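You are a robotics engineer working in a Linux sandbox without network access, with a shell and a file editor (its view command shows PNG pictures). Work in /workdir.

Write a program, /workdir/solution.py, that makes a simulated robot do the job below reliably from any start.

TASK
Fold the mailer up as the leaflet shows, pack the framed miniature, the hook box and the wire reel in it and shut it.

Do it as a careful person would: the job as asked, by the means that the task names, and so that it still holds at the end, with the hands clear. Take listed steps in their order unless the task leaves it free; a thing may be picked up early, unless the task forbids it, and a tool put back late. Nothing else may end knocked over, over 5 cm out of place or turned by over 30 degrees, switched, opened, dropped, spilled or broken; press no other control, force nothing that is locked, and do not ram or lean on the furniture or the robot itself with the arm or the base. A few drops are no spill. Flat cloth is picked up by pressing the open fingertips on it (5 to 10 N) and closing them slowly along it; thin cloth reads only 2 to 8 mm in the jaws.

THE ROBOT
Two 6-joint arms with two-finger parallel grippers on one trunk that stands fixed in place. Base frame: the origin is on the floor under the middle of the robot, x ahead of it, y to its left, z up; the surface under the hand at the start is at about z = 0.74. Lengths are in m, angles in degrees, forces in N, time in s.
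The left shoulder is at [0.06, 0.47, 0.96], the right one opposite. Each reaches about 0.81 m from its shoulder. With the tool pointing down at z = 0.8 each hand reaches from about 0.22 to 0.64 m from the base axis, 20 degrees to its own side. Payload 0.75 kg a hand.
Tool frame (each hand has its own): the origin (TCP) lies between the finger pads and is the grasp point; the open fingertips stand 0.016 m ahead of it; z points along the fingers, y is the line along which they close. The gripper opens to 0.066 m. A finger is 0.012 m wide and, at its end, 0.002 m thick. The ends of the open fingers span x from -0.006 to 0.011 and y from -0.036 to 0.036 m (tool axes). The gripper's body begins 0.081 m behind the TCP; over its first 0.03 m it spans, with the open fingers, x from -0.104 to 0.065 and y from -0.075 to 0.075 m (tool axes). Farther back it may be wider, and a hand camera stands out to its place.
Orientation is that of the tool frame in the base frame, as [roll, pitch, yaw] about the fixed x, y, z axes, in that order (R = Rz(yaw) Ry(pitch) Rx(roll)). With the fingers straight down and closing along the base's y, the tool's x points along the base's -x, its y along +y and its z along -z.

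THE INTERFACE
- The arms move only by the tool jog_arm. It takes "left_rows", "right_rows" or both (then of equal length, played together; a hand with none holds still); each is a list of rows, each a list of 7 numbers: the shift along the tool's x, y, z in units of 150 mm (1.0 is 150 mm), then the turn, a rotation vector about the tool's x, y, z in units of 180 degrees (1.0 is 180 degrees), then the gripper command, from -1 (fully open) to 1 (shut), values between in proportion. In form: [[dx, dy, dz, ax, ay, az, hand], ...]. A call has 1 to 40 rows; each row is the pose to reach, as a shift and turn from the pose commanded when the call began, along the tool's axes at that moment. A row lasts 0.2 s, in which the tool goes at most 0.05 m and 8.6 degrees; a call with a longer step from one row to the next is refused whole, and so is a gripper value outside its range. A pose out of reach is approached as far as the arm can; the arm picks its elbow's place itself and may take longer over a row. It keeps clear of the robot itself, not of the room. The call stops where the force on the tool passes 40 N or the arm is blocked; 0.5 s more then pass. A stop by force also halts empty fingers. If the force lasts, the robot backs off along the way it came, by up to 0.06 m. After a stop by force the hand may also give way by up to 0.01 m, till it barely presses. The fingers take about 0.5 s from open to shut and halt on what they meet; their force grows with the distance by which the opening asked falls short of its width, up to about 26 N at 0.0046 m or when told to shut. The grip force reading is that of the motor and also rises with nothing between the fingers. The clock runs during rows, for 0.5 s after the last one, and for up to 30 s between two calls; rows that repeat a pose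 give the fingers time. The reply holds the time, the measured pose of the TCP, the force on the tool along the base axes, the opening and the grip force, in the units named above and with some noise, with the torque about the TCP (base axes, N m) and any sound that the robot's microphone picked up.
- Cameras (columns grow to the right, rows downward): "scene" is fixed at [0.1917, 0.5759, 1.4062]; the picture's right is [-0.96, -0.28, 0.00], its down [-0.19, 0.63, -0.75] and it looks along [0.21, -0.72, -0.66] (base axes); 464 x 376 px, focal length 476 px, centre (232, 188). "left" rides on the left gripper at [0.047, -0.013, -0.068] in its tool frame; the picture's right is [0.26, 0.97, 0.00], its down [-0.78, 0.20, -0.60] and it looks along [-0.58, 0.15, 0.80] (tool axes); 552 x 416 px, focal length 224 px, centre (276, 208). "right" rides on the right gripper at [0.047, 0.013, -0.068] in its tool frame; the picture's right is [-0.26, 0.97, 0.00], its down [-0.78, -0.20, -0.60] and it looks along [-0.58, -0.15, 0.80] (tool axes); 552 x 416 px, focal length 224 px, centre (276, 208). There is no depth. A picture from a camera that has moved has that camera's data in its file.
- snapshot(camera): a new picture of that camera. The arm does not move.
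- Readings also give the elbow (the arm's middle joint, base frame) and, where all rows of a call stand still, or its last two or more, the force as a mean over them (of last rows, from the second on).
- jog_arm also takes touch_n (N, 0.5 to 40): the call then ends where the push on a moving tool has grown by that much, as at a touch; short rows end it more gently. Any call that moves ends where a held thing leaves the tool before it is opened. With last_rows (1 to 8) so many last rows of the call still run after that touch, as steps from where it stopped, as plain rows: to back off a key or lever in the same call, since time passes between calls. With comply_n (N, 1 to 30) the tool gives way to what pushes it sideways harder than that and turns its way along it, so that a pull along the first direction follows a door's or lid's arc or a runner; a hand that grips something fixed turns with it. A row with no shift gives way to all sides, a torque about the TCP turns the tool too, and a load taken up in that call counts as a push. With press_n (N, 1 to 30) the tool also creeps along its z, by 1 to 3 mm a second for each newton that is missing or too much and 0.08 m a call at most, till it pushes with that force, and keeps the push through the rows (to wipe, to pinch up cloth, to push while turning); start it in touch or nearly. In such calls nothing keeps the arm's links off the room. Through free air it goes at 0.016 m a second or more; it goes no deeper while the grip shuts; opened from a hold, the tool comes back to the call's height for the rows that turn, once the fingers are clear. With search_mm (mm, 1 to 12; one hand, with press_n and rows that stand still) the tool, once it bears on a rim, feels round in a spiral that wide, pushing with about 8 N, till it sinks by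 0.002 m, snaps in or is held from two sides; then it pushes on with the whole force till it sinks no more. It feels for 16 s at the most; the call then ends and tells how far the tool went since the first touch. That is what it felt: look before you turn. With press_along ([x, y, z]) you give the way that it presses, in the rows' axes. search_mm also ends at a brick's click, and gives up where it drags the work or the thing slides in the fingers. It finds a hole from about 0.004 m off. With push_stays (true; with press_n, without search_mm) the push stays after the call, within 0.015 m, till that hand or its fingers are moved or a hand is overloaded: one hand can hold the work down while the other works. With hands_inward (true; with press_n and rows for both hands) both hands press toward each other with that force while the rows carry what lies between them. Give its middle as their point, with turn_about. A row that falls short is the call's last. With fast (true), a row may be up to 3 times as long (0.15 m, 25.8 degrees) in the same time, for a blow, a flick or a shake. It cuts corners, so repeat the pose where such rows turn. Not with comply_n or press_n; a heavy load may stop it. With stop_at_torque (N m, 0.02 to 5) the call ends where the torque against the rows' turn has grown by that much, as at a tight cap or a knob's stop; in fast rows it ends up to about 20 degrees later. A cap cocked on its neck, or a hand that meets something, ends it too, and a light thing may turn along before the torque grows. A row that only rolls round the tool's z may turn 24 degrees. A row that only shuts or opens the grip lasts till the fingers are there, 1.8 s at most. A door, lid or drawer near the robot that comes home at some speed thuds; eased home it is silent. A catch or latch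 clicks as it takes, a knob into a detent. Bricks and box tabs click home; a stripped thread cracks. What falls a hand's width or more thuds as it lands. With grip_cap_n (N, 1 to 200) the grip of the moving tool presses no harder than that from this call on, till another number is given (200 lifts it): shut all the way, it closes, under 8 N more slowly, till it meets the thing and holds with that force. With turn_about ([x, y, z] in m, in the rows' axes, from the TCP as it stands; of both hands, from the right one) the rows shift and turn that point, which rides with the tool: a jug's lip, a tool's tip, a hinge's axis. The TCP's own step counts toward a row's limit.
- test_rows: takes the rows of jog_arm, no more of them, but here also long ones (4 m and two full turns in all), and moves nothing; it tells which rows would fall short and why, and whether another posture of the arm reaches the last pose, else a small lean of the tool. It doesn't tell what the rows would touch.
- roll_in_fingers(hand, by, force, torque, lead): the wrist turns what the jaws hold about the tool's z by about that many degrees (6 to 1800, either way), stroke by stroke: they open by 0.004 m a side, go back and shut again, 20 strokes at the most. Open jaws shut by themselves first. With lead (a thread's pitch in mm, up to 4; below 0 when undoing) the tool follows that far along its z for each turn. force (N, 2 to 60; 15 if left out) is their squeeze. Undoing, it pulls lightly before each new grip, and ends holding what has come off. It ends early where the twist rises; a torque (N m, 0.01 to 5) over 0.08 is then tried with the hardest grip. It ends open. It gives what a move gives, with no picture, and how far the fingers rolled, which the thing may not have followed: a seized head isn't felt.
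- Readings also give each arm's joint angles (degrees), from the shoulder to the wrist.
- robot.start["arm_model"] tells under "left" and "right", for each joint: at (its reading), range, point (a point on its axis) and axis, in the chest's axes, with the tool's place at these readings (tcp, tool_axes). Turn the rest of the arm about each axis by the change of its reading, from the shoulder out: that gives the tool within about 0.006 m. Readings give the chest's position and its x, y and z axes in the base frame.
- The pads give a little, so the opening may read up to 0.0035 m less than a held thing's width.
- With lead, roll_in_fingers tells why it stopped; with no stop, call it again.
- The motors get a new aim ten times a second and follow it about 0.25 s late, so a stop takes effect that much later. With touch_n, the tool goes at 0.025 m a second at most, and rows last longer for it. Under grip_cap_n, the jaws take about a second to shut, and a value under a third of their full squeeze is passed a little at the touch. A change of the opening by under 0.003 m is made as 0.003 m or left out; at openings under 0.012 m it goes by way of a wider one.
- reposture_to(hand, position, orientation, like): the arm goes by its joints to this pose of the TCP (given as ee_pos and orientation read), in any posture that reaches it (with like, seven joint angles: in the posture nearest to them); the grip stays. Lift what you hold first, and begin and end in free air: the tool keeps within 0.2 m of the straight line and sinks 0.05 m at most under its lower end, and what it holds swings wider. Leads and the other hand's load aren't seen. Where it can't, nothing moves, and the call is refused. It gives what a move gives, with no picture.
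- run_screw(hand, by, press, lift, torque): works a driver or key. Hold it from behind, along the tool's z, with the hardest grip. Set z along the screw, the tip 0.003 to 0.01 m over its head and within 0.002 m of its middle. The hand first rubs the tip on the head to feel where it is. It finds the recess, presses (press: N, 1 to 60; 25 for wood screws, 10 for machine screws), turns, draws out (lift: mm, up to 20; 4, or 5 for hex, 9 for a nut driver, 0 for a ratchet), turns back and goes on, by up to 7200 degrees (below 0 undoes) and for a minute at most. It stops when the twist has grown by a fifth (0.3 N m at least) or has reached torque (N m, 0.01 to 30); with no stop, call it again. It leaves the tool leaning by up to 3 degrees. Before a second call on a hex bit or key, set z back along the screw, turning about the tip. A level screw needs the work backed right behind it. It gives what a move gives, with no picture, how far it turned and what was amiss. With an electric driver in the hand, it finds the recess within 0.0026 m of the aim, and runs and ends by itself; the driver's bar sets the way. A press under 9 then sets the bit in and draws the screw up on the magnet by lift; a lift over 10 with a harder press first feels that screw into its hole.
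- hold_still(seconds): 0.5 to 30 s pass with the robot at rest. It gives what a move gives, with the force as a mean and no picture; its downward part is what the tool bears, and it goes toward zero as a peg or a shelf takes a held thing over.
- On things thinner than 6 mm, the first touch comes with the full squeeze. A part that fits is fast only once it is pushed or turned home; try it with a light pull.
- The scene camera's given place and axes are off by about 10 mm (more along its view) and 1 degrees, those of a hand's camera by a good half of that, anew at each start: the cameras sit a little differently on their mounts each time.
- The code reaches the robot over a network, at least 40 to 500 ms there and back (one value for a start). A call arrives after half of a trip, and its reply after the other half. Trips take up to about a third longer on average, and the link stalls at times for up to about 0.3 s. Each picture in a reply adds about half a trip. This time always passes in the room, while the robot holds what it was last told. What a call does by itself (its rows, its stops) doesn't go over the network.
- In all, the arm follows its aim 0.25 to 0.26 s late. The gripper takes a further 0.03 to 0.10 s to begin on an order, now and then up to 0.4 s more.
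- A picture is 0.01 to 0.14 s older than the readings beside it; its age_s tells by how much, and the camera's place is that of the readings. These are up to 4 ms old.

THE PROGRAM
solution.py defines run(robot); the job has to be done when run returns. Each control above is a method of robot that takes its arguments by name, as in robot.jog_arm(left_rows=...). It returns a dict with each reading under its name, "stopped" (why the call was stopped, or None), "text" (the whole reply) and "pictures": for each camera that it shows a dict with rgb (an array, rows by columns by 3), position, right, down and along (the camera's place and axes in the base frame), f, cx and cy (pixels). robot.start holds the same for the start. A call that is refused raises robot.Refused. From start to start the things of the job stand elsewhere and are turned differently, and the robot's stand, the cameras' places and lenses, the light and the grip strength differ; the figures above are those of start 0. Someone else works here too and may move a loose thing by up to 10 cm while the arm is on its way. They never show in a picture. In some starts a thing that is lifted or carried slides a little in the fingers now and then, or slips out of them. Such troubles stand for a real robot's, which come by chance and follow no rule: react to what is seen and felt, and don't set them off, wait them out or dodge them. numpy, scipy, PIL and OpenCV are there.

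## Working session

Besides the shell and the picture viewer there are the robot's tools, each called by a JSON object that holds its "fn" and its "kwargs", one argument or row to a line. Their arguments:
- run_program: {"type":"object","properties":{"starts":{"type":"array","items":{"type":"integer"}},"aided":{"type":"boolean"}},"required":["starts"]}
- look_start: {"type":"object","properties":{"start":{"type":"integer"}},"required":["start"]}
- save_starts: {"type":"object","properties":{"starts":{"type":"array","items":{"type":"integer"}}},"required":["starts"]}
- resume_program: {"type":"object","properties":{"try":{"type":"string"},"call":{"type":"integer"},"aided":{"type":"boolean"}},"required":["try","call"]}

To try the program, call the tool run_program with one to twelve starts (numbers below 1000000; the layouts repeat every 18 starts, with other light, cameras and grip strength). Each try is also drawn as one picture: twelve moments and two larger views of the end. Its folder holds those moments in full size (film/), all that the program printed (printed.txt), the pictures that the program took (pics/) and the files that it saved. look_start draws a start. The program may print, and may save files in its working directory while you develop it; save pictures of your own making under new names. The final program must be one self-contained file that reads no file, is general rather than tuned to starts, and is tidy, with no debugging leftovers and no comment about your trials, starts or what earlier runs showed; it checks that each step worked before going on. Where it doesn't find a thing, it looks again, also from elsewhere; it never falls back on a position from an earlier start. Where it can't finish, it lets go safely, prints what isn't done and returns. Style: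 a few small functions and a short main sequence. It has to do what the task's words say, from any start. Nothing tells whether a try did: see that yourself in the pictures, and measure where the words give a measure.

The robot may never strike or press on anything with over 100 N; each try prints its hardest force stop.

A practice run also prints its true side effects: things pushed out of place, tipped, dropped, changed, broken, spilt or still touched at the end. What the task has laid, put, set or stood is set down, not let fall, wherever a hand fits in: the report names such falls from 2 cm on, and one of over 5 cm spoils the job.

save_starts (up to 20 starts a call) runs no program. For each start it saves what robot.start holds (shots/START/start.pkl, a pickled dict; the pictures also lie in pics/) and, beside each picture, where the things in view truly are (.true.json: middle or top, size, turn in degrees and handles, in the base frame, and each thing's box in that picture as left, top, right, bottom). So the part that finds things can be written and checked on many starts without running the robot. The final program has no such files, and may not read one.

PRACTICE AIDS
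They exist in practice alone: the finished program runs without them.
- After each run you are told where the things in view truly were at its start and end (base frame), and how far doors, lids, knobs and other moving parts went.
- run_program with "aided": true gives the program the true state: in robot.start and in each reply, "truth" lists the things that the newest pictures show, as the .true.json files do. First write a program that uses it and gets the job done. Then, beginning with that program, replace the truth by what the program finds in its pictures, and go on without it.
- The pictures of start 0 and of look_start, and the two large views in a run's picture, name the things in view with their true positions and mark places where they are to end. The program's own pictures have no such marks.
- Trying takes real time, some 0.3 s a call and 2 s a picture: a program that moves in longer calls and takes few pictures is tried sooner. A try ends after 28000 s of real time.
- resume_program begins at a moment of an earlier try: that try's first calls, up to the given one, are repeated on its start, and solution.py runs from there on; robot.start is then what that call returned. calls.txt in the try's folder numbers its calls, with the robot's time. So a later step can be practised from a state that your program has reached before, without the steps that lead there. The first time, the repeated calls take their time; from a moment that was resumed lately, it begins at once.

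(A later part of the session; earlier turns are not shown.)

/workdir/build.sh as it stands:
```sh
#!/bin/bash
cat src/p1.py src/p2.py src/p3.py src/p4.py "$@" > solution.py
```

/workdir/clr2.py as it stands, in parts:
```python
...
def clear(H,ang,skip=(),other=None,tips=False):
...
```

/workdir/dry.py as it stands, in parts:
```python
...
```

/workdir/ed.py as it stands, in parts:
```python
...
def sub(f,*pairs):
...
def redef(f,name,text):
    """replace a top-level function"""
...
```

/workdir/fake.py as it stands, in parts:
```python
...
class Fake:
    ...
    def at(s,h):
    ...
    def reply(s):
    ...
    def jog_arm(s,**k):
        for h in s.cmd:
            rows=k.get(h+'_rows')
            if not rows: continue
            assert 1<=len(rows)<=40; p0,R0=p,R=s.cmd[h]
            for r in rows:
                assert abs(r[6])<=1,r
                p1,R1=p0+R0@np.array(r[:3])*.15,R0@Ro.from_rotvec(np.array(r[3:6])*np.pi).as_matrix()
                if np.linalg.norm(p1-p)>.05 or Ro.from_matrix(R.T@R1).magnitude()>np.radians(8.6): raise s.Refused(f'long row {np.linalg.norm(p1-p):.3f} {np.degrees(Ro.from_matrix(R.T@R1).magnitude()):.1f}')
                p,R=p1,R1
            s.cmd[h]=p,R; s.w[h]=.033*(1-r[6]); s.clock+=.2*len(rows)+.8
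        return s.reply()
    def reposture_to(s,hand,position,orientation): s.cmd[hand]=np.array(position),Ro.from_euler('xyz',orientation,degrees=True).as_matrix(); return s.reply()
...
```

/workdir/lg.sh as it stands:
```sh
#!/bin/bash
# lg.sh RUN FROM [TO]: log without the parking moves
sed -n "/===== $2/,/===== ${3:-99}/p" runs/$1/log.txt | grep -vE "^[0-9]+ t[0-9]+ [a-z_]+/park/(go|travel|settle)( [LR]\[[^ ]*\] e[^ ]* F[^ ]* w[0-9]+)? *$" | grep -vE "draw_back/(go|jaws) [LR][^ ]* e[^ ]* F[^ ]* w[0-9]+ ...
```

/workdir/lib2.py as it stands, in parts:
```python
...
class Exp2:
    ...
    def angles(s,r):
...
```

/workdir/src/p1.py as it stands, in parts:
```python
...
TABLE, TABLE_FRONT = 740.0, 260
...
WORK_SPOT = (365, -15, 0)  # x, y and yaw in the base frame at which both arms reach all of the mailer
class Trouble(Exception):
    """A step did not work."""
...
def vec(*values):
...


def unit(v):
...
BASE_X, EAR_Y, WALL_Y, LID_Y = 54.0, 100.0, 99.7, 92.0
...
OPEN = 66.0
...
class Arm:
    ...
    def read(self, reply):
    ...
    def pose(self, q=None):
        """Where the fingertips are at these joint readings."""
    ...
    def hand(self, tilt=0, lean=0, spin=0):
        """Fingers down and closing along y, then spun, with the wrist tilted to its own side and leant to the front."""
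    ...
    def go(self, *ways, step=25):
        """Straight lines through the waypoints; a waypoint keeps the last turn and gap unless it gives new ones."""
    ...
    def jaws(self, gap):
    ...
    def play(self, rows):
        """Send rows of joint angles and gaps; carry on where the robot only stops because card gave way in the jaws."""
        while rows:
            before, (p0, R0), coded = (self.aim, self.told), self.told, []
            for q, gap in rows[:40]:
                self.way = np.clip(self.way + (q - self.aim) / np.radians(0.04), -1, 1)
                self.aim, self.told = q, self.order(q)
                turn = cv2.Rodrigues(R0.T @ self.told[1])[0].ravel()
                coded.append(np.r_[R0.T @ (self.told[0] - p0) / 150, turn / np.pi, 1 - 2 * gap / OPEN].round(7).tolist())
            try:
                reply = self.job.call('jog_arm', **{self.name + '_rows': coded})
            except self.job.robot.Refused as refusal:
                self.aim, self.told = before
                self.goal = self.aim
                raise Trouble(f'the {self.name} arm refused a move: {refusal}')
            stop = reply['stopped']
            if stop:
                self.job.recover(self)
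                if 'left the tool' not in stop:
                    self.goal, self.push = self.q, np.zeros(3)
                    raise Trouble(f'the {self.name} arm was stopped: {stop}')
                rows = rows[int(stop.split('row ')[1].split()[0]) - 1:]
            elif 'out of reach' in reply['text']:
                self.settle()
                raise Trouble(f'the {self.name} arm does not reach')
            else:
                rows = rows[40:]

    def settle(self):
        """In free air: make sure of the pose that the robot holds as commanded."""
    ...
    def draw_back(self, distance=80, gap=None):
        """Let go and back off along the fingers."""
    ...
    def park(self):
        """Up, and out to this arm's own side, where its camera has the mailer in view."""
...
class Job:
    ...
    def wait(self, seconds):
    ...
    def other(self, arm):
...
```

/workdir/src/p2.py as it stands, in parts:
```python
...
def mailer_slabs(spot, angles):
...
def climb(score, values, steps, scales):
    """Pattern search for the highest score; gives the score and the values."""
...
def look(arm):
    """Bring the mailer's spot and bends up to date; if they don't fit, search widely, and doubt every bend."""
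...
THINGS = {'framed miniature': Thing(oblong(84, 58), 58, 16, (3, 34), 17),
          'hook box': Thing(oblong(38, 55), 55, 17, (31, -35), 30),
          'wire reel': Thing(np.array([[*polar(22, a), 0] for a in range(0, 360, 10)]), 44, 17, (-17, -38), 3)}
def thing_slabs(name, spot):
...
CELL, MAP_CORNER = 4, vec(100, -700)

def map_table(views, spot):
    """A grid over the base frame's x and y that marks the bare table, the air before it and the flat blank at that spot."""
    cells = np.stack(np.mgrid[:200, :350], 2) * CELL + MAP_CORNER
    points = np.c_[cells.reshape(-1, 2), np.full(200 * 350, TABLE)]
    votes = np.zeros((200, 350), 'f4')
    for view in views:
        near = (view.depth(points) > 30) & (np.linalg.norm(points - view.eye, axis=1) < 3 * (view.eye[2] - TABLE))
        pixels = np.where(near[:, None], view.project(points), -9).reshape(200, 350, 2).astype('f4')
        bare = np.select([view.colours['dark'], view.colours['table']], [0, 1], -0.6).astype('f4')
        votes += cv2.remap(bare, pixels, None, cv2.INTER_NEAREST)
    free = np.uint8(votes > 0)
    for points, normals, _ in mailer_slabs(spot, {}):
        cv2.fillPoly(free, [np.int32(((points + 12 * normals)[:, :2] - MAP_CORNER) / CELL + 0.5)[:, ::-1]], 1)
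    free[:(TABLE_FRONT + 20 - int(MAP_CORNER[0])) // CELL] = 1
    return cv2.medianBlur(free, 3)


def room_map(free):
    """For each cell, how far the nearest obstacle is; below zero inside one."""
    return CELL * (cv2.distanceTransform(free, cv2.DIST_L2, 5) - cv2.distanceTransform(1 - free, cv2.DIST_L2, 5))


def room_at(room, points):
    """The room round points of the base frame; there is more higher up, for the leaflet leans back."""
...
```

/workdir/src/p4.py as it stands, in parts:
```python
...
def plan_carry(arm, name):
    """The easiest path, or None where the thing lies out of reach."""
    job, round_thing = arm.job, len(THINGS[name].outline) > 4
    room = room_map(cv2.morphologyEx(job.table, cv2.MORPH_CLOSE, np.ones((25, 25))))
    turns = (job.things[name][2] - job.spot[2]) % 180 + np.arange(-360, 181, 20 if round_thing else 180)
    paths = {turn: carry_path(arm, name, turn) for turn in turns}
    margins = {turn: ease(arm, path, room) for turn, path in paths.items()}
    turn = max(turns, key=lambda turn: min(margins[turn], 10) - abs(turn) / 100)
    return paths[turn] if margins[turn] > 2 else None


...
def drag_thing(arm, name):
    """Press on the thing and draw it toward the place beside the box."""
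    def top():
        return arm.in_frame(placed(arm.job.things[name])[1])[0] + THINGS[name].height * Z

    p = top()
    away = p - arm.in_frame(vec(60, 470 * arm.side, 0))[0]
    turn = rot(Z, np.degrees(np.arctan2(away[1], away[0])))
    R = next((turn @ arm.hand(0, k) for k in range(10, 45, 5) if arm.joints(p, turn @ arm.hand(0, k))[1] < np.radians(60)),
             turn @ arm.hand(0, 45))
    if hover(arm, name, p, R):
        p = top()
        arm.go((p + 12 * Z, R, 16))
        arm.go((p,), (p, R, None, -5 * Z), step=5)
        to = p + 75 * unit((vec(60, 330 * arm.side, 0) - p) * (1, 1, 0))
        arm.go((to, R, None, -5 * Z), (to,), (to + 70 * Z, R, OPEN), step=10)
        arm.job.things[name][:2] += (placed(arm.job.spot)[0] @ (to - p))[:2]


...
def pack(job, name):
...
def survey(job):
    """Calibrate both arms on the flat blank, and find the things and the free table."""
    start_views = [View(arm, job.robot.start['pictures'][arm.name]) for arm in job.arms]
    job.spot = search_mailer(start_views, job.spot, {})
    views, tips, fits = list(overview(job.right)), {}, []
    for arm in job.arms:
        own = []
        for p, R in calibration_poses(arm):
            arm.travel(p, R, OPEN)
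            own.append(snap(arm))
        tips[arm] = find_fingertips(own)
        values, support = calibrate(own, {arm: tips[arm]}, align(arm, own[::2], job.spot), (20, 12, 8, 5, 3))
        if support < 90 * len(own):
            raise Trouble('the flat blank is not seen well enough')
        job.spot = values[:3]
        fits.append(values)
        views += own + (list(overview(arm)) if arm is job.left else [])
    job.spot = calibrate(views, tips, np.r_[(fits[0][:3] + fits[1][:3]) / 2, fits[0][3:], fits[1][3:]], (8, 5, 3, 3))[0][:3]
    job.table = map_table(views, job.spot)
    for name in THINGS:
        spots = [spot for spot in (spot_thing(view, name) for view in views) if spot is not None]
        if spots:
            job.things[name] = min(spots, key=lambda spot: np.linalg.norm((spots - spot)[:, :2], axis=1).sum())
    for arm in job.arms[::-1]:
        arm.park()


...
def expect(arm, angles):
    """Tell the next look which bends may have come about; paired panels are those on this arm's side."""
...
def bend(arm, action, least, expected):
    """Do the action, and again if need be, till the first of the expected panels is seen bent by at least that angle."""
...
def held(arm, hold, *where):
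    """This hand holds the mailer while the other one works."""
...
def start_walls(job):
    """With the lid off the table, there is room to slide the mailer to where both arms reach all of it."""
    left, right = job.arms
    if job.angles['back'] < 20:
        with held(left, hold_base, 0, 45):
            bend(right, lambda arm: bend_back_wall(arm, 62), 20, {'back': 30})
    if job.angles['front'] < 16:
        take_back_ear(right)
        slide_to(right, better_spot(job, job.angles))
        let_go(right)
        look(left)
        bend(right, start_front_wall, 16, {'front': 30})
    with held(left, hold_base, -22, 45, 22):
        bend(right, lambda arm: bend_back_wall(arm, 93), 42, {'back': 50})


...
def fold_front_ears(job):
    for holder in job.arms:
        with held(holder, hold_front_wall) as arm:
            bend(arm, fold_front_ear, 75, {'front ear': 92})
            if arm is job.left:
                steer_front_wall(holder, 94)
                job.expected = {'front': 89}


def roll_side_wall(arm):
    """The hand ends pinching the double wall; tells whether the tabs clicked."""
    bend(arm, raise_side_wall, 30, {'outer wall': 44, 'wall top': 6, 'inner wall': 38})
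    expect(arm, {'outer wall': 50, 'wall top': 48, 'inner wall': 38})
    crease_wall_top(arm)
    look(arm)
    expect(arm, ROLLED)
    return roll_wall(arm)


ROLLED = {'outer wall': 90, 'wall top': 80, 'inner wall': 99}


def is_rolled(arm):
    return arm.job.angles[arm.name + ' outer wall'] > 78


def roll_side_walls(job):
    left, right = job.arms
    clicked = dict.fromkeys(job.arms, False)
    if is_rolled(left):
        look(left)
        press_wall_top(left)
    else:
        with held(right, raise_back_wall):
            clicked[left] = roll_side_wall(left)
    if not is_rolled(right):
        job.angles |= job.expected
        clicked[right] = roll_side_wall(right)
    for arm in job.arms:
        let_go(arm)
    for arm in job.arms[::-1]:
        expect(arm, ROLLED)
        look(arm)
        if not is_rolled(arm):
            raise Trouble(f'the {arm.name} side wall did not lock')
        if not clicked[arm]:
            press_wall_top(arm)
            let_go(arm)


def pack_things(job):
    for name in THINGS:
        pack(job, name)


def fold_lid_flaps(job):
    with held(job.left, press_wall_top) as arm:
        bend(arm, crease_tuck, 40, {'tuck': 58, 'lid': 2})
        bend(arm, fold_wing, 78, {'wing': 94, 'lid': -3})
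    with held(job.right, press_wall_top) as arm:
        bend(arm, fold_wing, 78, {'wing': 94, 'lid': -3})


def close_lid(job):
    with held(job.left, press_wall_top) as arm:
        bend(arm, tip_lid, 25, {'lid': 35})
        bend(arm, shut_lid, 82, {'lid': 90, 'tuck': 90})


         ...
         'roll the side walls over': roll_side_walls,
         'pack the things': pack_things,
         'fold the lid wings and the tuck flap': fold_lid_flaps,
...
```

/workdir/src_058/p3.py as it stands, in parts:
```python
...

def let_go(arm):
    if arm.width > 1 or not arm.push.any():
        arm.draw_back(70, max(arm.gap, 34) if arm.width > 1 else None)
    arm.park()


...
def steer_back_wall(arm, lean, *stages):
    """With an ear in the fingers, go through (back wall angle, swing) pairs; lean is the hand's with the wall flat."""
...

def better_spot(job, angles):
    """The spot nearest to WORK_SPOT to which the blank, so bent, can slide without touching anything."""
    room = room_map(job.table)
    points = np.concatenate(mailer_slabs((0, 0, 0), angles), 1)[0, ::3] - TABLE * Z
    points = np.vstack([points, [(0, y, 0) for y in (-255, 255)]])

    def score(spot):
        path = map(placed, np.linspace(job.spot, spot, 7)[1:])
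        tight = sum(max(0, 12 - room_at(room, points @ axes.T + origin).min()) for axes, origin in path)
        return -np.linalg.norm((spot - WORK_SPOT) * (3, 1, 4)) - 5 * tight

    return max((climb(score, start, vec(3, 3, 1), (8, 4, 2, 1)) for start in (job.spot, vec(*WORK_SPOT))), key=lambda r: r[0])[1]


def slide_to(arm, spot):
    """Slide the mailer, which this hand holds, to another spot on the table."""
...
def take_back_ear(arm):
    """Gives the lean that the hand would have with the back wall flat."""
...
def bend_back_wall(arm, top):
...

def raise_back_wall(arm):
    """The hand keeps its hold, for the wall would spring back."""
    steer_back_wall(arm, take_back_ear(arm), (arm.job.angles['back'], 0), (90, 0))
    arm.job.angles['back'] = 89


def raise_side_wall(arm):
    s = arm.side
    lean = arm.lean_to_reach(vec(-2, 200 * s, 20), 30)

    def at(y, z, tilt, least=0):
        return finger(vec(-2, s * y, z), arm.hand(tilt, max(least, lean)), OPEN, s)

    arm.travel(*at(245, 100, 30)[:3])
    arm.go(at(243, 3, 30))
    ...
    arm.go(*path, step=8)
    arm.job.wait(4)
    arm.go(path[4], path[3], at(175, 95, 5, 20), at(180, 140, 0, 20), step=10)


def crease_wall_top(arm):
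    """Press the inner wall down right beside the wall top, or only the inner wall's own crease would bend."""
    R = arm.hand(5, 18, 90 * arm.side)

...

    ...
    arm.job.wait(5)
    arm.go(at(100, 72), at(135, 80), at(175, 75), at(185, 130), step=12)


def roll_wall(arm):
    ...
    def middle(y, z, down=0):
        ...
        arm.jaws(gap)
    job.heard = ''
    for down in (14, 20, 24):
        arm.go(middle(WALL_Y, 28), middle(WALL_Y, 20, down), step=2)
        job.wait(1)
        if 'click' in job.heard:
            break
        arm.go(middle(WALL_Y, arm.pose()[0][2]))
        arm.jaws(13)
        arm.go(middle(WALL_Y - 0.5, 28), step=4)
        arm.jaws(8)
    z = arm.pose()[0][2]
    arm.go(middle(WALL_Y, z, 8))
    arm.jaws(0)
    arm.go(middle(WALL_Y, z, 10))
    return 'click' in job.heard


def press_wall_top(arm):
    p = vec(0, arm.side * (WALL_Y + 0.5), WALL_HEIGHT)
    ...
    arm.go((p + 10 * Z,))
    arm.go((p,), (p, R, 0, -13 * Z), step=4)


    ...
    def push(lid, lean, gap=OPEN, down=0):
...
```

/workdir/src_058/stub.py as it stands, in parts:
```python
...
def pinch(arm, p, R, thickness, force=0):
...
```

```bash
cd /workdir && W=180 ./lg.sh 058_start4 3 4 | head -70;  for s in 0 2 9 14 15 16 17; do sed -n '/===== 3/,/===== 4/p' runs/058_start$s/log.txt | grep -oE "back=[0-9]+|front=[0-9]+" | tr '\n' ' '; echo; done
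```

```text
# ===== 3 start the front and back walls
410 look/snap 
# look err [ 0.1 -0.2 -0.8] 
412 press/go L[2,49,10] e[2,4,-5] F[1,5,2] w0 
413 press/go L[4,45,3] e[4,0,0] F[0,-2,18] w0 
415 look/snap 
# look err [-0.1 -1.2 -0.5] 
417 pinch/go R[85,-100,17] e[-3,0,-4] F[-2,-1,2] w37 
418 pinch/jaws R[84,-99,17] e[-4,1,-5] F[-7,-1,2] w10 
419 pinch/jaws R[83,-99,16] e[-4,1,-5] F[-6,-3,2] w2 Rbe=90
420 steer_back_wall/go R[48,-102,35] e[-4,-2,-6] F[4,0,-3] w2 Rbe=88 back=57 M[3,3,-2,1,0]
421 bend_back_wall/wait L[2,45,3] e[1,0,0] F[0,-2,19] w0 R[48,-102,35] e[-5,-2,-6] F[2,0,0] w2 
422 steer_back_wall/go R[65,-102,30] e[-4,-2,-7] F[-5,-1,-4] w2 back=29
424 draw_back/jaws R[69,-101,33] e[-1,-1,-4] F[-3,-1,0] w34 back=27
429 look/snap 
# look err [ 0.  -1.3 -0.3] 
433 pinch/go R[71,-100,34] e[0,0,-1] F[1,0,1] w37 
434 pinch/jaws R[71,-99,32] e[0,1,-2] F[0,0,0] w10 
435 pinch/jaws R[70,-99,32] e[-1,1,-2] F[-3,-1,4] w2 Rbe=90
436 slide_to/go R[75,-33,33] e[-1,0,-2] F[-7,-4,1] w2 M[45,87,-17,2,0]
443 look/snap 
446 look/snap 
# look err [ 0.3 -0.7 -0.6] 
448 look/snap 
# look err [ 0.7 -1.9 -0.6] 
450 pinch/go R[71,-100,33] e[0,0,-2] F[0,0,2] w37 
451 pinch/jaws R[69,-101,29] e[-2,-1,-5] F[2,1,1] w10 
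452 pinch/jaws R[69,-101,29] e[-2,-1,-5] F[-2,-2,0] w2 M[4,4,1,2,0]
454 press/go L[-96,26,14] e[-1,1,-1] F[0,0,2] w0 
455 press/go L[-96,27,3] e[-1,2,0] F[1,-1,19] w0 
456 steer_back_wall/go R[-21,-102,127] e[0,-2,-2] F[3,5,-6] w2 front=62 back=20 M[-26,4,0,50,63]
457 start_front_wall/wait L[-96,27,3] e[-1,2,0] F[0,0,20] w0 R[-22,-102,127] e[-1,-2,-2] F[3,4,-5] w2 
458 steer_back_wall/go R[34,-102,92] e[-2,-2,-2] F[-4,-6,0] w2 front=32 back=25 M[-5,4,0,31,32]
463 steer_back_wall/go R[71,-101,34] e[0,-1,0] F[-7,-5,2] w2 M[7,5,0,4,1]
465 draw_back/jaws R[71,-101,34] e[0,-1,-1] F[-4,-3,0] w34 M[14,5,0,25,26]
470 look/snap 
473 look/snap 
476 look/snap 
# PRINT 3 TROUBLE the mailer is not in sight
488 pinch/go R[71,-101,32] e[0,-1,-3] F[2,-1,2] w37 
489 pinch/jaws R[69,-100,30] e[-2,0,-5] F[2,1,1] w10 
490 pinch/jaws R[69,-100,30] e[-2,0,-5] F[2,1,4] w2 
491 slide_to/go R[70,-94,34] e[0,0,0] F[-6,-5,1] w2 M[15,12,0,28,25]
493 draw_back/jaws R[71,-99,34] e[0,2,-1] F[2,0,0] w34 M[15,6,0,25,26]
498 look/snap 
# look err [-1.6  3.3 -0.4] front 75/32 WRONG
500 look/snap 
# look err [-1.8  3.2 -0.4] front 76/32 WRONG
502 press/go L[-23,46,16] e[-1,1,1] F[-2,4,3] w0 M[1,2,1,9,8]
503 press/go L[-22,45,4] e[0,0,1] F[2,-3,19] w0 M[1,1,1,1,0]
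505 look/snap 
508 look/snap 
511 look/snap 
# PRINT 3 TROUBLE the mailer is not in sight
520 look/snap 
# look err [-5.7  0.   1.3] WRONG
522 press/go L[-22,43,15] e[0,-2,0] F[-1,2,3] w0 
523 press/go L[-22,43,4] e[0,-2,1] F[3,-5,16] w0 
525 look/snap 
# look err [ 0.8 -1.2 -0.3] front 76/32 
527 pinch/go R[69,-103,30] e[-3,-3,-4] F[-4,-4,1] w37 
528 pinch/jaws R[69,-103,30] e[-3,-2,-4] F[-5,-3,1] w10 Rbe=87
529 pinch/jaws R[68,-100,30] e[-5,0,-4] F[-5,-3,2] w2 Rbe=90 M[3,6,0,1,0]
530 steer_back_wall/go R[29,-101,29] e[-2,-1,-1] F[-1,0,2] w2 back=88 M[1,5,0,1,0]
531 bend_back_wall/wait L[-31,44,4] e[-2,-1,1] F[2,-3,16] w0 R[29,-101,29] e[-2,-1,-1] F[0,0,3] w2 
532 steer_back_wall/go R[52,-101,35] e[-3,-1,-4] F[-4,-3,-3] w2 back=47
534 draw_back/jaws R[54,-101,35] e[-1,-1,-3] F[-1,-2,1] w34 back=44
539 look/snap 
# look err [ 0.5 -1.6 -0.6] front 76/32 
# state Rbe=90 Lbe=92 front=32 back=44 spot [367.9 -18.3  -1.9] cpu 4
back=60 back=34 back=28 back=22 front=61 back=28 front=30 back=92 back=52 back=47 back=46 front=30 
back=61 back=35 back=29 back=23 front=60 back=28 front=31 back=92 back=52 back=47 back=47 front=32 
back=58 back=31 back=27 back=22 front=60 back=26 front=31 back=92 back=52 back=47 back=47 front=30 
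back=58 back=31 back=27 front=58 back=24 front=27 back=30 back=28 back=90 back=49 back=46 front=27 back=46 
back=60 back=33 back=28 front=62 back=22 front=31 back=28 back=92 back=52 back=47 front=31 back=47 
back=61 back=34 back=29 back=22 front=61 back=28 front=31 back=90 back=50 back=46 back=45 front=31 
back=60 back=33 back=28 back=22 front=61 back=27 front=31 back=28 back=91 back=51 back=46 back=46 front=31 
```

```bash
cd /workdir && grep -h -B2 -A3 "out of reach" runs/058_start14/log.txt runs/058_start16/log.txt runs/058_start17/log.txt | sed -E 's/^([0-9]+) (t[0-9]+) /\1 /' | cut -c1-330 | head -60; grep -h -A1 "out of reach" runs/058_start14/calls.txt | cut -c1-600 | head
```

```text
170 fold_back_ear/lift_flap/go R[82,-107,33] e[2,-3,-3] F[1,-8,0] w66 Rbe=33
171 fold_back_ear/lift_flap/wait L[-4,26,2] e[-2,2,-1] F[0,2,21] w0 
172 fold_back_ear/lift_flap/go R[79,-127,19] e[-1,0,-2] F[0,4,-4] w66 !right hand out of reach, approached as far as the arm can: row 12 (row 12: the arm can't take that pose from this posture; short by 0.007 m and 2.0 de Rbe=14
173 lift_flap/go/settle 
# PRINT the right arm does not reach
174 let_go/draw_back/go R[79,-128,18] e[0,-1,-1] F[1,-1,-1] w66 
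--
190 fold_back_ear/lift_flap/go R[79,-102,35] e[-1,2,-1] F[0,-2,-3] w66 Rbe=48
191 fold_back_ear/lift_flap/wait L[-4,23,2] e[-2,3,-1] F[0,1,22] w0 Rbe=50
192 fold_back_ear/lift_flap/go R[79,-128,18] e[-1,-1,-2] F[0,4,-4] w66 !right hand out of reach, approached as far as the arm can: row 12 (row 12: the arm can't take that pose from this posture; short by 0.007 m and 2.0 de Rbe=25
193 lift_flap/go/settle 
# PRINT the right arm does not reach
194 let_go/draw_back/go R[79,-127,19] e[0,1,1] F[0,3,-1] w66 
```

```bash
cd /workdir && W=180 ./lg.sh 058_start14 1 3 | head -50; W=180 ./lg.sh 058_start14 3 4 | head -60
```

```text
# ===== 1 bring the blank within reach
116 look/snap 
# look err [ 1.4  0.  -0. ] 
118 press/go R[0,-1,14] e[0,-1,-1] F[0,1,1] w66 
119 press/go R[0,-1,3] e[0,-1,0] F[0,-1,12] w66 
120 slide_to/go R[-64,47,3] e[16,1,0] F[3,-8,10] w66 M[-72,36,7,1,0]
# state spot [380. -15.   0.] cpu 0
# ===== 2 fold the back ears
126 look/snap 
129 look/snap 
# look err [ 1.5 -0.5 -0.1] 
131 press/go R[-1,-27,13] e[1,-2,-2] F[1,-1,2] w0 
132 press/go R[-2,-25,4] e[0,0,1] F[0,2,20] w0 M[-4,4,1,1,0]
134 look/snap 
# look err [ 0.6  0.5 -0.5] 
136 lift_flap/go L[78,122,11] e[-1,0,-4] F[0,0,2] w66 
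137 lift_flap/go L[78,116,5] e[-1,1,-1] F[-11,8,9] w66 
138 lift_flap/go L[78,117,5] e[-1,1,-2] F[5,0,12] w66 
139 lift_flap/go L[77,116,5] e[-1,1,-1] F[-3,9,4] w66 
140 lift_flap/go L[79,114,9] e[1,-1,3] F[-1,7,-2] w66 Lbe=5
141 lift_flap/go L[78,105,34] e[-1,1,-3] F[3,6,0] w66 Lbe=35 M[-2,1,0,1,0]
142 lift_flap/wait R[-1,-28,3] e[0,-1,0] F[1,-1,22] w0 Lbe=36
143 lift_flap/go L[76,131,20] e[1,3,-1] F[-9,0,2] w66 Lbe=16
144 fold_back_ear/go L[73,113,20] e[-1,1,-2] F[3,0,-2] w66 
145 over_bend/go L[81,55,22] e[2,2,0] F[-7,2,3] w30 Lbe=154
146 over_bend/wait L[81,55,21] e[2,1,0] F[-6,2,2] w30 R[-1,-28,3] e[0,-1,0] F[0,0,22] w0 
147 over_bend/go L[75,86,46] e[-1,3,-2] F[10,-1,-2] w61 Lbe=92
151 look/snap 
# look err [-0.7  0.5 -0.3] 
155 look/snap 
# look err [-0.5 -0.8 -0.2] 
157 press/go L[-5,24,12] e[-3,-1,-3] F[-1,1,3] w0 
158 press/go L[-3,25,2] e[-1,0,-1] F[5,-1,20] w0 
160 look/snap 
163 look/snap 
# look err [0.4 0.1 0. ] 
165 lift_flap/go R[80,-123,12] e[0,-1,-1] F[-1,0,2] w66 
166 lift_flap/go R[80,-118,5] e[0,-3,0] F[-1,-15,10] w66 
167 lift_flap/go R[80,-119,5] e[0,-3,0] F[-1,-2,15] w65 
168 lift_flap/go R[80,-118,6] e[0,-2,0] F[1,-12,7] w66 
169 lift_flap/go R[81,-115,7] e[1,0,2] F[1,-12,-1] w66 M[-3,5,2,1,0]
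170 lift_flap/go R[82,-107,33] e[2,-3,-3] F[1,-8,0] w66 Rbe=33
171 lift_flap/wait L[-4,26,2] e[-2,2,-1] F[0,2,21] w0 
172 lift_flap/go R[79,-127,19] e[-1,0,-2] F[0,4,-4] w66 !right hand out of reach, approached as far as the arm can: row 12 (row 12: the arm can't take that pose from this posture; 
173 go/settle 
# PRINT the right arm does not reach
180 look/snap 
183 look/snap 
# look err [ 1.1  1.  -0.2] Rbe 7/14 
185 lift_flap/go R[79,-124,12] e[-1,-2,-1] F[-1,0,2] w66 
# ===== 3 start the front and back walls
219 look/snap 
# look err [ 0.1 -0.8 -0.1] 
221 press/go L[-3,45,11] e[-3,0,-4] F[-3,1,1] w0 
222 press/go L[0,45,2] e[0,0,-1] F[7,-1,19] w0 
224 look/snap 
# look err [1.3 0.4 0.1] 
226 pinch/go R[87,-100,21] e[-1,0,0] F[1,1,2] w37 
227 pinch/jaws R[87,-101,19] e[-1,-1,-2] F[0,-1,2] w10 
228 pinch/jaws R[87,-102,19] e[-1,-2,-2] F[0,-3,3] w2 Rbe=91
229 steer_back_wall/go R[55,-102,40] e[2,-2,-1] F[2,-5,2] w2 back=58
230 bend_back_wall/wait L[0,42,2] e[0,-1,-1] F[5,1,19] w0 R[54,-102,40] e[2,-2,-1] F[2,-5,2] w2 
231 steer_back_wall/go R[72,-102,35] e[2,-2,-2] F[1,1,-4] w2 back=31
233 draw_back/jaws R[72,-100,38] e[2,0,1] F[1,2,-3] w34 back=27
238 look/snap 
241 look/snap 
# look err [ 0.8 -0.1 -0.3] 
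242 park/go L[1,43,130] e[0,-1,0] F[1,0,-3] w0 M[-4,4,1,2,0]
245 pinch/go R[72,-101,34] e[1,-1,-1] F[0,1,1] w37 
246 pinch/jaws R[70,-103,31] e[-1,-3,-3] F[-1,-4,1] w10 
247 pinch/jaws R[70,-103,31] e[-1,-3,-3] F[0,-4,2] w2 M[-4,1,1,2,0]
248 slide_to/go R[176,-59,34] e[0,-1,0] F[-4,-9,1] w2 Rbe=89 M[52,-38,48,3,1]
250 draw_back/jaws R[71,-101,34] e[0,-1,0] F[-5,-1,1] w34 M[2,5,0,1,0]
255 look/snap 
# look err [-0.4 -0.7 -0.2] 
257 look/snap 
# look err [-0.1 -1.   0.2] 
259 pinch/go R[73,-100,38] e[2,0,3] F[4,1,1] w37 
260 pinch/jaws R[73,-100,37] e[2,0,3] F[-4,-1,1] w10 
261 pinch/jaws R[73,-100,37] e[1,0,3] F[-4,-2,1] w2 
263 press/go L[-95,29,11] e[0,4,-4] F[1,3,2] w0 
264 press/go L[-95,29,3] e[0,4,0] F[1,4,22] w0 
265 steer_back_wall/go R[-20,-100,131] e[1,0,1] F[7,4,-2] w2 front=58 back=24 M[-25,4,0,48,59]
266 start_front_wall/wait L[-96,28,3] e[-1,3,0] F[-1,4,23] w0 R[-21,-100,131] e[0,0,2] F[6,3,-2] w2 
267 steer_back_wall/go R[37,-102,93] e[0,-2,-1] F[-5,-1,0] w2 front=27 back=30 M[-6,4,0,27,28]
272 steer_back_wall/go R[71,-100,38] e[0,0,3] F[-9,-4,6] w2 back=28 M[0,6,0,3,1]
274 draw_back/jaws R[71,-100,34] e[0,0,0] F[-9,-4,0] w34 M[0,6,0,1,0]
279 look/snap 
# look err [ 0.5 -0.6  0.1] 
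281 look/snap 
# look err [ 0.1 -0.6 -0. ] 
283 press/go L[-21,46,14] e[1,1,-1] F[0,5,2] w0 
284 press/go L[-21,45,4] e[1,0,1] F[3,-7,18] w0 
286 look/snap 
# look err [-0.3 -0.4 -0.7] 
288 pinch/go R[71,-100,33] e[0,0,-2] F[2,1,3] w37 
289 pinch/jaws R[67,-102,31] e[-3,-2,-4] F[-9,-3,2] w10 
290 pinch/jaws R[67,-100,30] e[-3,0,-4] F[-4,-1,2] w2 
291 steer_back_wall/go R[29,-101,28] e[-1,-1,-3] F[1,2,2] w2 back=90 M[-1,4,0,1,0]
292 bend_back_wall/wait L[-23,46,4] e[0,0,1] F[1,-4,20] w0 R[29,-101,28] e[-2,-1,-3] F[1,1,2] w2 
293 steer_back_wall/go R[52,-102,34] e[-3,-2,-4] F[-6,-2,-3] w2 back=49
295 draw_back/jaws R[52,-101,35] e[-2,-1,-3] F[-4,-1,1] w34 back=46
300 look/snap 
# look err [-0.5 -1.1 -0.6] 
# state front=27 Rbe=90 back=46 Lbe=91 spot [400.3 -95.5  12.8] cpu 2
# ===== 4 raise the front wall
```

```bash
cd /workdir && python3 - <<'E'
from ed import *
# 6. out of reach
sub('p1', """            elif 'out of reach' in reply['text']:
                self.settle()
                raise Trouble(f'the {self.name} arm does not reach')
            else:
                rows = rows[40:]
""", """                continue
            rows = rows[40:]
            if 'out of reach' in reply['text']:
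                goal, failed = self.goal, self.push.any() or np.linalg.norm(self.pose()[0] - self.pose(self.aim)[0]) > 10
                self.settle()
                if failed:
                    raise Trouble(f'the {self.name} arm does not reach')
                self.goal = goal
""")
sub('p3', """def let_go(arm):""", """def hold_side_wall(arm, force=10):
    pinch(arm, vec(-22, arm.side * WALL_Y, 48), arm.hand(0, 24), 9.5, force)


def let_go(arm):""")
redef('p3','raise_back_wall','''
def raise_back_wall(arm):
    """The ear's edge stops the wall upright; the hand keeps its hold, for the wall would spring back."""
    steer_back_wall(arm, take_back_ear(arm) - 4, (arm.job.angles['back'], 0), (96, 0))
    arm.go((*arm.pose(arm.goal), None, -6 * Z))
    arm.job.angles['back'] = 89
''')
sub('p3', "at(175, 95, 5, 20), at(180, 140, 0, 20), step=10)\n", "at(175, 95, 5, 20), at(180, 140, 0, 20), step=10)\n    arm.park()\n",
    "at(175, 75), at(185, 130), step=12)\n", "at(175, 75), at(185, 130), step=12)\n    arm.park()\n",
    "    job.heard = ''\n    for down in (14, 20, 24):", "    for down in (14, 20, 24):",
    """    z = arm.pose()[0][2]
    arm.go(middle(WALL_Y, z, 8))
    arm.jaws(0)
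    arm.go(middle(WALL_Y, z, 10))
    return 'click' in job.heard
""", """    arm.go(middle(WALL_Y, arm.pose()[0][2]))
    arm.draw_back(70, OPEN)
    arm.park()
""",
"""        job.wait(1)
        if 'click' in job.heard:
            break
        arm.go(middle(WALL_Y, arm.pose()[0][2]))
        arm.jaws(13)
        arm.go(middle(WALL_Y - 0.5, 28), step=4)
        arm.jaws(8)
""", """        job.wait(2)
        if 'click' in job.heard or down == 24:
            break
        arm.go(middle(WALL_Y, arm.pose()[0][2]))
        arm.jaws(13)
        arm.go(middle(WALL_Y - 0.5, 28), step=4)
        arm.jaws(8)
""",
"def press_wall_top(arm):", "def press_wall_top(arm, force=13):", "(p, R, 0, -13 * Z), step=4)", "(p, R, 0, -force * Z), step=4)")
redef('p3','better_spot','''
def better_spot(job, angles, span=255):
    """The spot nearest to WORK_SPOT to which the mailer, so bent and with that span kept free, slides without touching anything."""
    free = job.table.copy()
    for name, spot in job.things.items():
        paint(free, thing_slabs(name, spot), 0, 0)
    room = room_map(free)
    points = np.concatenate(mailer_slabs((0, 0, 0), angles), 1)[0, ::3] - TABLE * Z
    points = np.vstack([points, span * Y, -span * Y])

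    def score(spot):
        path = map(placed, np.linspace(job.spot, spot, 7)[1:])
        tight = sum(max(0, 12 - room_at(room, points @ axes.T + origin).min()) for axes, origin in path)
        return -apart(spot, WORK_SPOT) - 5 * tight

    return max((climb(score, start, vec(3, 3, 1), (8, 4, 2, 1)) for start in (job.spot, vec(*WORK_SPOT))), key=lambda r: r[0])[1]
''')
sub('p3', "def better_spot(", '''def apart(a, b):
    """How much two spots differ for the arms' reach."""
    return np.linalg.norm(np.subtract(a, b) * (3, 1, 4))


def better_spot(''')
sub('p2', """    for points, normals, _ in mailer_slabs(spot, {}):
        cv2.fillPoly(free, [np.int32(((points + 12 * normals)[:, :2] - MAP_CORNER) / CELL + 0.5)[:, ::-1]], 1)
""", """    paint(free, mailer_slabs(spot, {}), 12, 1)
""", "def map_table(", '''def paint(grid, slabs, margin, value):
    for points, normals, _ in slabs:
        cv2.fillPoly(grid, [np.int32(((points + margin * normals)[:, :2] - MAP_CORNER) / CELL + 0.5)[:, ::-1]], value)


def map_table(''')
sub('p4', """        to = p + 75 * unit((vec(60, 330 * arm.side, 0) - p) * (1, 1, 0))
""", """        way = (vec(60, 330 * arm.side, 0) - p) * (1, 1, 0)
        to = p + min(75, np.linalg.norm(way)) * unit(way)
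""",
"bend_back_wall(arm, 62), 20, {'back': 30})", "bend_back_wall(arm, 72), 24, {'back': 34})",
"    if job.angles['back'] < 20:", "    if job.angles['back'] < 24:",
"                job.expected = {'front': 89}\n", "                job.angles['front'] = 86\n",
"""    for name in THINGS:
        pack(job, name)
""", """    for name in THINGS:
        pack(job, name)
    job.things.clear()
""",
"""    with held(job.left, press_wall_top) as arm:
        bend(arm, crease_tuck""", """    centre_box(job)
    with held(job.left, hold_side_wall) as arm:
        bend(arm, crease_tuck""",
"    with held(job.right, press_wall_top) as arm:", "    with held(job.right, hold_side_wall) as arm:",
"def close_lid(job):\n", "def close_lid(job):\n    centre_box(job)\n",
"         'pack the things': pack_things,", "         'slide the box within reach': centre_box,\n         'pack the things': pack_things,")
s=open('src/p4.py').read()
i=s.index('def roll_side_wall(arm):'); j=s.index('def pack_things(job):')
s=s[:i]+'''def roll_side_wall(arm):
    job = arm.job
    bend(arm, raise_side_wall, 30, {'outer wall': 44, 'wall top': 6, 'inner wall': 38})
    expect(arm, {'outer wall': 51, 'wall top': 45, 'inner wall': 40})
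    crease_wall_top(arm)
    job.heard = ''
    bend(arm, roll_wall, 78, {'outer wall': 90, 'wall top': 80, 'inner wall': 99})
    for force in (14, 19, 24):
        if 'click' not in job.heard:
            press_wall_top(arm, force)
            job.wait(3)
            arm.park()


def roll_side_walls(job):
    for holder, hold in (job.right, raise_back_wall), (job.left, hold_side_wall):
        if job.angles[job.other(holder).name + ' outer wall'] < 78:
            with held(holder, hold) as arm:
                roll_side_wall(arm)


def centre_box(job):
    spot = better_spot(job, job.angles, 165)
    if apart(spot, job.spot) > 45:
        arm = job.left if job.spot[1] + spot[1] > 0 else job.right
        look(arm)
        hold_side_wall(arm, 1)
        slide_to(arm, spot)
        let_go(arm)
        look(arm)


'''+s[j:]
open('src/p4.py','w').write(s)
E
sed -n '/def play/,/def settle/p' src/p1.py; cat src/stub.py; cat fake.py | head -60
```

```text
    def play(self, rows):
        """Send rows of joint angles and gaps; carry on where the robot only stops because card gave way in the jaws."""
        while rows:
            before, (p0, R0), coded = (self.aim, self.told), self.told, []
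            for q, gap in rows[:40]:
                self.way = np.clip(self.way + (q - self.aim) / np.radians(0.04), -1, 1)
                self.aim, self.told = q, self.order(q)
                turn = cv2.Rodrigues(R0.T @ self.told[1])[0].ravel()
                coded.append(np.r_[R0.T @ (self.told[0] - p0) / 150, turn / np.pi, 1 - 2 * gap / OPEN].round(7).tolist())
            try:
                reply = self.job.call('jog_arm', **{self.name + '_rows': coded})
            except self.job.robot.Refused as refusal:
                self.aim, self.told = before
                self.goal = self.aim
                raise Trouble(f'the {self.name} arm refused a move: {refusal}')
            stop = reply['stopped']
            if stop:
                self.job.recover(self)
                if 'left the tool' not in stop:
                    self.goal, self.push = self.q, np.zeros(3)
                    raise Trouble(f'the {self.name} arm was stopped: {stop}')
                rows = rows[int(stop.split('row ')[1].split()[0]) - 1:]
                continue
            rows = rows[40:]
            if 'out of reach' in reply['text']:
                goal, failed = self.goal, self.push.any() or np.linalg.norm(self.pose()[0] - self.pose(self.aim)[0]) > 10
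                self.settle()
                if failed:
                    raise Trouble(f'the {self.name} arm does not reach')
                self.goal = goal

    def settle(self):

# ---- dry-run stubs
def survey(job):
    T = {t['name']: t for t in job.robot.start['truth']}
    sp = lambda t, add=0: vec(t['centre'][0] * 1000, t['centre'][1] * 1000, t['yaw'] + add)
    job.spot = sp(T['mailer'], 90); job.robot.note(job.robot.start)
    job.true_things = {n: sp(t, 90 * (k == 'hook box')) for k in THINGS for n, t in T.items() if n == k}
    job.things = dict(job.true_things)
    free = np.ones((200, 350), 'u1'); leaf = [t for n, t in T.items() if 'leaflet' in n]
    x0 = (leaf[0]['centre'][0] * 1000 - 40) if leaf else 640
    free[int((x0 - 100) / 4):] = 0
    for n, s in job.things.items():
        cv2.fillConvexPoly(free, np.int32((thing_slabs(n, s)[0][0][:, :2] - MAP_CORNER) / CELL)[:, ::-1], 0)
    job.table = free
    for arm in job.arms: arm.park()
STEPS['look the table over'] = survey
def spot_thing(view, name): return view.arm.job.true_things[name].copy() if name not in view.arm.job.things else view.arm.job.things[name].copy()
_pinch, _carry = pinch, carry
def pinch(arm, p, R, thickness, force=0):
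    arm.job.robot.r.least = (thickness - 1) / 1000; _pinch(arm, p, R, thickness, force)
_press = press
def press(arm, *a):
    _press(arm, *a); arm.width = 0
def carry(arm, name, path):
    arm.job.robot.r.least = (THINGS[name].width - 1) / 1000; _carry(arm, name, path); arm.job.robot.r.least = .002
_play = Arm.play
TRACE = []
def play(arm, rows):
    f, who = sys._getframe(1), []
    while f:
        if f.f_code.co_name not in ('take_back_ear', 'go', 'travel', 'jaws', 'pinch', '_pinch', 'press', 'attempt', 'run', '<module>', '__enter__', '__exit__', 'held', 'bend', '<lambda>'): who.append(f.f_code.co_name)
        f = f.f_back
    for q, gap in rows: TRACE.append((arm.side, q, gap, '/'.join(who[:3][::-1]), arm.job.spot.copy(), dict(arm.job.angles), dict(arm.job.expected), arm.job.other(arm).aim, arm.job.other(arm).gap))
    _play(arm, rows)
Arm.play = play
GIVE = 0 * GIVE
_order = Arm.order
def order(arm, q):
    arm.way = np.zeros(6); return _order(arm, q)
Arm.order = order
_plan = plan_carry
def plan_carry(arm, name):
    p = _plan(arm, name)
    if p is None: _print('   no plan', name, arm.job.things[name])
    return p
"""kinematic stand-in for the robot: python3 fake.py START [solution file]"""
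import sys,os,pickle,glob,json,numpy as np,runpy
from scipy.spatial.transform import Rotation as Ro
class Fake:
    class Refused(Exception): pass
    def __init__(s,n,G):
        s.G=G; s.start=pickle.load(open(f'/workdir/shots/{n}/start.pkl','rb')); T={}
        for f in glob.glob(f'/workdir/shots/{n}/pics/*.true.json'):
            for t in json.load(open(f))['things']: T[t['name']]=t
        s.start['truth']=s.truth=list(T.values()); s.clock=0; s.least=.002; s.cmd={}; s.w={}; s.mount={}; s.rows=[]
        for h in ('left','right'):
            p,R=np.array(s.start[h+'_ee_pos']),Ro.from_euler('xyz',s.start[h+'_orientation'],degrees=True).as_matrix(); s.cmd[h]=p,R; s.w[h]=.066
            c=s.start['pictures'][h]; s.mount[h]=R.T@(c['position']-p),R.T@np.c_[c['right'],c['down'],c['along']]
    def at(s,h):
        G=s.G; sd=1 if h=='left' else -1; p,R=s.cmd[h]; q=G['inverse'](sd,p*1000,R); t=G['loads'](q)
        p,R=G['forward'](sd,q+np.radians(np.array([0,.2,-.25,0,-.05,0])+t*[0,.129,.245,.7,.45,0])); return p/1000,R
    def reply(s):
        r=dict(clock=s.clock,stopped=None,text='',truth=s.truth,pictures={})
        for h in s.cmd:
            p,R=s.at(h); r.update({h+'_ee_pos':p,h+'_orientation':Ro.from_matrix(R).as_euler('xyz',degrees=True),h+'_width':max(s.w[h],s.least),h+'_ft_force':[0,0,0]})
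        return r
    def jog_arm(s,**k):
        for h in s.cmd:
            rows=k.get(h+'_rows')
            if not rows: continue
            assert 1<=len(rows)<=40; p0,R0=p,R=s.cmd[h]
            for r in rows:
                assert abs(r[6])<=1,r
                p1,R1=p0+R0@np.array(r[:3])*.15,R0@Ro.from_rotvec(np.array(r[3:6])*np.pi).as_matrix()
                if np.linalg.norm(p1-p)>.05 or Ro.from_matrix(R.T@R1).magnitude()>np.radians(8.6): raise s.Refused(f'long row {np.linalg.norm(p1-p):.3f} {np.degrees(Ro.from_matrix(R.T@R1).magnitude()):.1f}')
                p,R=p1,R1
            s.cmd[h]=p,R; s.w[h]=.033*(1-r[6]); s.clock+=.2*len(rows)+.8
        return s.reply()
    def reposture_to(s,hand,position,orientation): s.cmd[hand]=np.array(position),Ro.from_euler('xyz',orientation,degrees=True).as_matrix(); return s.reply()
    def hold_still(s,seconds): assert .5<=seconds<=30; s.clock+=seconds+.3; return s.reply()
    def snapshot(s,camera):
        p,R=s.at(camera); A=R@s.mount[camera][1]; s.clock+=.5
        return dict(text='',stopped=None,truth=s.truth,pictures={camera:dict(s.start['pictures'][camera],position=p+R@s.mount[camera][0],right=A[:,0],down=A[:,1],along=A[:,2])})
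def load(f='/workdir/solution.py'):
    G={'__name__':'solution'}; exec(compile(open(f).read(),f,'exec'),G); return G
if __name__=='__main__':
    G=load(); os.makedirs('/tmp/fk',exist_ok=True); os.chdir('/tmp/fk'); r=Fake(int(sys.argv[1]),G); G['run'](r); print('clock',r.clock)
```

```bash
cd /workdir && python3 - <<'E'
from ed import *
sub('p4', """        let_go(arm)
        look(arm)


def pack_things""", """        let_go(arm)


def pack_things""",
"def close_lid(job):\n    centre_box(job)\n", "def close_lid(job):\n",
"    job.things.clear()\n", "    job.things, job.table = {}, without_things(job.table)\n",
"room_map(cv2.morphologyEx(job.table, cv2.MORPH_CLOSE, np.ones((25, 25))))", "room_map(without_things(job.table))",
"""        if job.angles[job.other(holder).name + ' outer wall'] < 78:
""", """        if job.angles[job.other(holder).name + ' outer wall'] < 78:
            expect(holder, {'back': 46} if hold is raise_back_wall else {})
""")
sub('p2', "def room_map(", '''def without_things(free):
    return cv2.morphologyEx(free, cv2.MORPH_CLOSE, np.ones((25, 25)))


def room_map(''')
E
time python3 dry.py 0 6 11 14 16 2>&1 | cut -c1-200; python3 clr2.py 0 2>&1 | cut -c1-220
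```

```text
0 clock 1192
6 clock 1193
11 clock 1186
   no plan framed miniature [705. 265.  75.]
   no plan framed miniature [631.2 278.2  75. ]
14 clock 1263 
   J fold_back_ears/fold_back_ear/lift_flap 1 -7 [-39, 77, 19, -35, 80, 30] 
   J fold_back_ears/fold_back_ear 1 0 [-39, 70, 35, -38, 71, 38] 
   J fold_back_ears/fold_back_ear/over_bend -1 -1 [65, 18, 130, -64, 18, -176] 
   P fold_back_ears/fold_back_ear/lift_flap -1 -15 
   P fold_back_ears/fold_back_ear -1 -17 
   P fold_back_ears/fold_back_ear/over_bend -1 1 
   P start_walls/bend_back_wall/steer_back_wall -1 -2
   no plan hook box [ 519. -293.  201.]
   no plan hook box [ 453.4 -329.3  201. ]
   no plan wire reel [ 620. -370. -152.]
16 clock 1250
('fold_back_ears/let_go/draw_back', 1) f+-base 4
('start_walls/bend_back_wall', -1) f+-right back ear 3; f--right back ear 5
('start_walls/bend_back_wall/steer_back_wall', -1) f+-right back ear 0; f--right back ear 0
('bend_back_wall/let_go/draw_back', -1) f+-right back ear 6; f--right back ear 6
('start_walls/let_go/draw_back', 1) f+-base 4; f+-left back ear 5
('start_walls', -1) f+-right back ear 3; f--right back ear 5
('start_walls/slide_to', -1) f--right back ear 0; f+-right back ear 4; brk-tuck 7
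('start_walls/let_go/draw_back', -1) f+-right back ear 0; f--right back ear 0
('start_walls/start_front_wall', -1) f+-right back ear 3; f--right back ear 5
('start_walls/start_front_wall/steer_back_wall', -1) f+-right back ear 0; f--right back ear 0
('start_walls/start_front_wall/steer_back_wall', -1) f+-right back ear 0; f--right back ear 0
('start_walls/hold_base', 1) f+-base 7
('start_walls/bend_back_wall', -1) f+-right back ear 0; f--right back ear 0
('start_walls/bend_back_wall/steer_back_wall', -1) f+-right back ear 0; f--right back ear 0
('start_walls/let_go/draw_back', 1) f+-base 0
('raise_front_wall/hold_base', 1) rail-left back ear 5
('raise_front_wall/fold_front_wall/over_bend', -1) f--other rail 17; rail-other rail 21
('raise_front_wall/let_go/draw_back', 1) f+-left back ear 1; rail-left back ear 5
('raise_front_wall/let_go/draw_back', -1) f--base 4; f--right back ear 5
('fold_front_ears/hold_front_wall', 1) f--front 4; f+-front 4
('fold_front_ears/hold_front_wall/steer_front_wall', 1) f+-front 0; f--front 1
('fold_front_ears/fold_front_ear/park', -1) f+-right front ear 7
('fold_front_ears/let_go/draw_back', 1) f+-front 0; f--front 0
('fold_front_ears/hold_front_wall', -1) f+-front 0; f--front 0
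('fold_front_ears/hold_front_wall/steer_front_wall', -1) f+-front 0; f--front 0
('fold_front_ears/fold_front_ear/park', 1) f--left front ear 7
('fold_front_ears/steer_front_wall', -1) f+-front 0; f--front 4
('fold_front_ears/let_go/draw_back', -1) f+-front 0; f--front 7
('roll_side_walls/raise_back_wall', -1) brk-tuck 0; f+-right back ear 3; brk-lid 3; f--right back ear 5
('roll_side_walls/raise_back_wall/steer_back_wall', -1) brk-tuck 0; f+-right back ear 0; f--right back ear 0; f+-right front ear 5; f--right front ear 5; brk-lid 6
('roll_side_walls/raise_back_wall', -1) f+-right front ear 0; f--right front ear 2; f+-right back ear 4; f--right back ear 4; cam-front 5; cam-right front ear 8
('roll_side_walls/roll_side_wall/raise_side_wall', 1) brk-tuck 6
('roll_side_walls/roll_side_wall/roll_wall', 1) f--left front ear 2; f+-left front ear 4; f--left back ear 5; brk-lid 5; brk-tuck 5; f+-left back ear 6
('roll_side_wall/roll_wall/draw_back', 1) brk-lid 5; brk-tuck 6; brk-left wing 7; f--front 7
('roll_side_walls/roll_side_wall/park', 1) tip+-left wall top 0; tip--left wall top 0; tip+-left outer wall 0; tip--left inner wall 1; tip--left outer wall 2; tip+-left inner wall 2
('roll_side_walls/roll_side_wall/park', 1) tip+-left wall top 0; tip--left wall top 0; tip+-left outer wall 0; tip--left inner wall 1; tip--left outer wall 2; tip+-left inner wall 2
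('roll_side_walls/roll_side_wall/park', 1) tip+-left wall top 0; tip--left wall top 0; tip+-left outer wall 0; tip--left inner wall 1; tip--left outer wall 2; tip+-left inner wall 2
('roll_side_walls/let_go/draw_back', -1) brk-tuck 0; f+-right back ear 0; f+-right front ear 0; f--right back ear 0; f--right front ear 2; cam-front 5
('roll_side_walls/hold_side_wall', 1) f+-left front ear 0; f+-left outer wall 0; f+-left wall top 0; f--left front ear 0; f--left inner wall 0; f--left wall top 0
('roll_side_walls/roll_side_wall/raise_side_wall', -1) brk-tuck 6; rail-other rail 15; f+-other rail 17
('roll_side_walls/roll_side_wall/roll_wall', -1) f+-right front ear 2; f--right front ear 3; f+-right back ear 5; brk-lid 5; brk-tuck 5; f--right back ear 6
('roll_side_wall/roll_wall/draw_back', -1) f+-right front ear 2; f--right front ear 4; f+-right back ear 5; brk-lid 5; f--right back ear 6; brk-tuck 6
('roll_side_walls/roll_side_wall/park', -1) tip+-right wall top 0; tip--right wall top 0; tip--right outer wall 0; tip+-right inner wall 1; tip+-right outer wall 2; tip--right inner wall 2
('roll_side_walls/roll_side_wall/park', -1) tip+-right wall top 0; tip--right wall top 0; tip--right outer wall 0; tip+-right inner wall 1; tip+-right outer wall 2; tip--right inner wall 2
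('roll_side_walls/roll_side_wall/park', -1) tip+-right wall top 0; tip--right wall top 0; tip--right outer wall 0; tip+-right inner wall 1; tip+-right outer wall 2; tip--right inner wall 2
('roll_side_walls/let_go/draw_back', 1) f+-left front ear 0; f+-left outer wall 0; f+-left wall top 0; f--left front ear 0; f--left inner wall 0; f--left wall top 0
('pack/carry/carry', 1) f--left inner wall 0; f--left wall top 1; f--left front ear 4; f--left outer wall 7
('pack/carry/carry', -1) f+-right inner wall 0; f+-right wall top 2; f+-right front ear 3; rail-right wall top 4; rail-right inner wall 5; rail-right outer wall 6
('pack/carry/carry', -1) f+-right inner wall 3; f+-right wall top 5; f+-front 7; f--front 7; f+-right front ear 7
('fold_lid_flaps/hold_side_wall', 1) f+-left front ear 0; f+-left outer wall 0; f+-left wall top 0; f--left front ear 0; f--left inner wall 0; f--left wall top 0
('fold_lid_flaps/fold_wing/over_bend', -1) rail-tuck 1; f+-tuck 8
('fold_lid_flaps/let_go/draw_back', 1) brk-tuck 0; f+-left front ear 0; f+-left outer wall 0; f+-left wall top 0; f--left front ear 0; f--left inner wall 0
('fold_lid_flaps/hold_side_wall', -1) brk-tuck 0; f+-right front ear 0; f+-right inner wall 0; f+-right wall top 0; f--right front ear 0; f--right outer wall 0
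('fold_lid_flaps/fold_wing/over_bend', 1) rail-tuck 4
('fold_lid_flaps/let_go/draw_back', -1) brk-tuck 0; f+-right front ear 0; f+-right inner wall 0; f+-right wall top 0; f--right front ear 0; f--right outer wall 0
('close_lid/tip_lid', -1) f+-tuck 0; f--tuck 0; rail-tuck 0; cam-tuck 5
('close_lid/shut_lid', -1) f+-front 4
real	0m15.706s
user	0m15.142s
sys	0m0.242s
```

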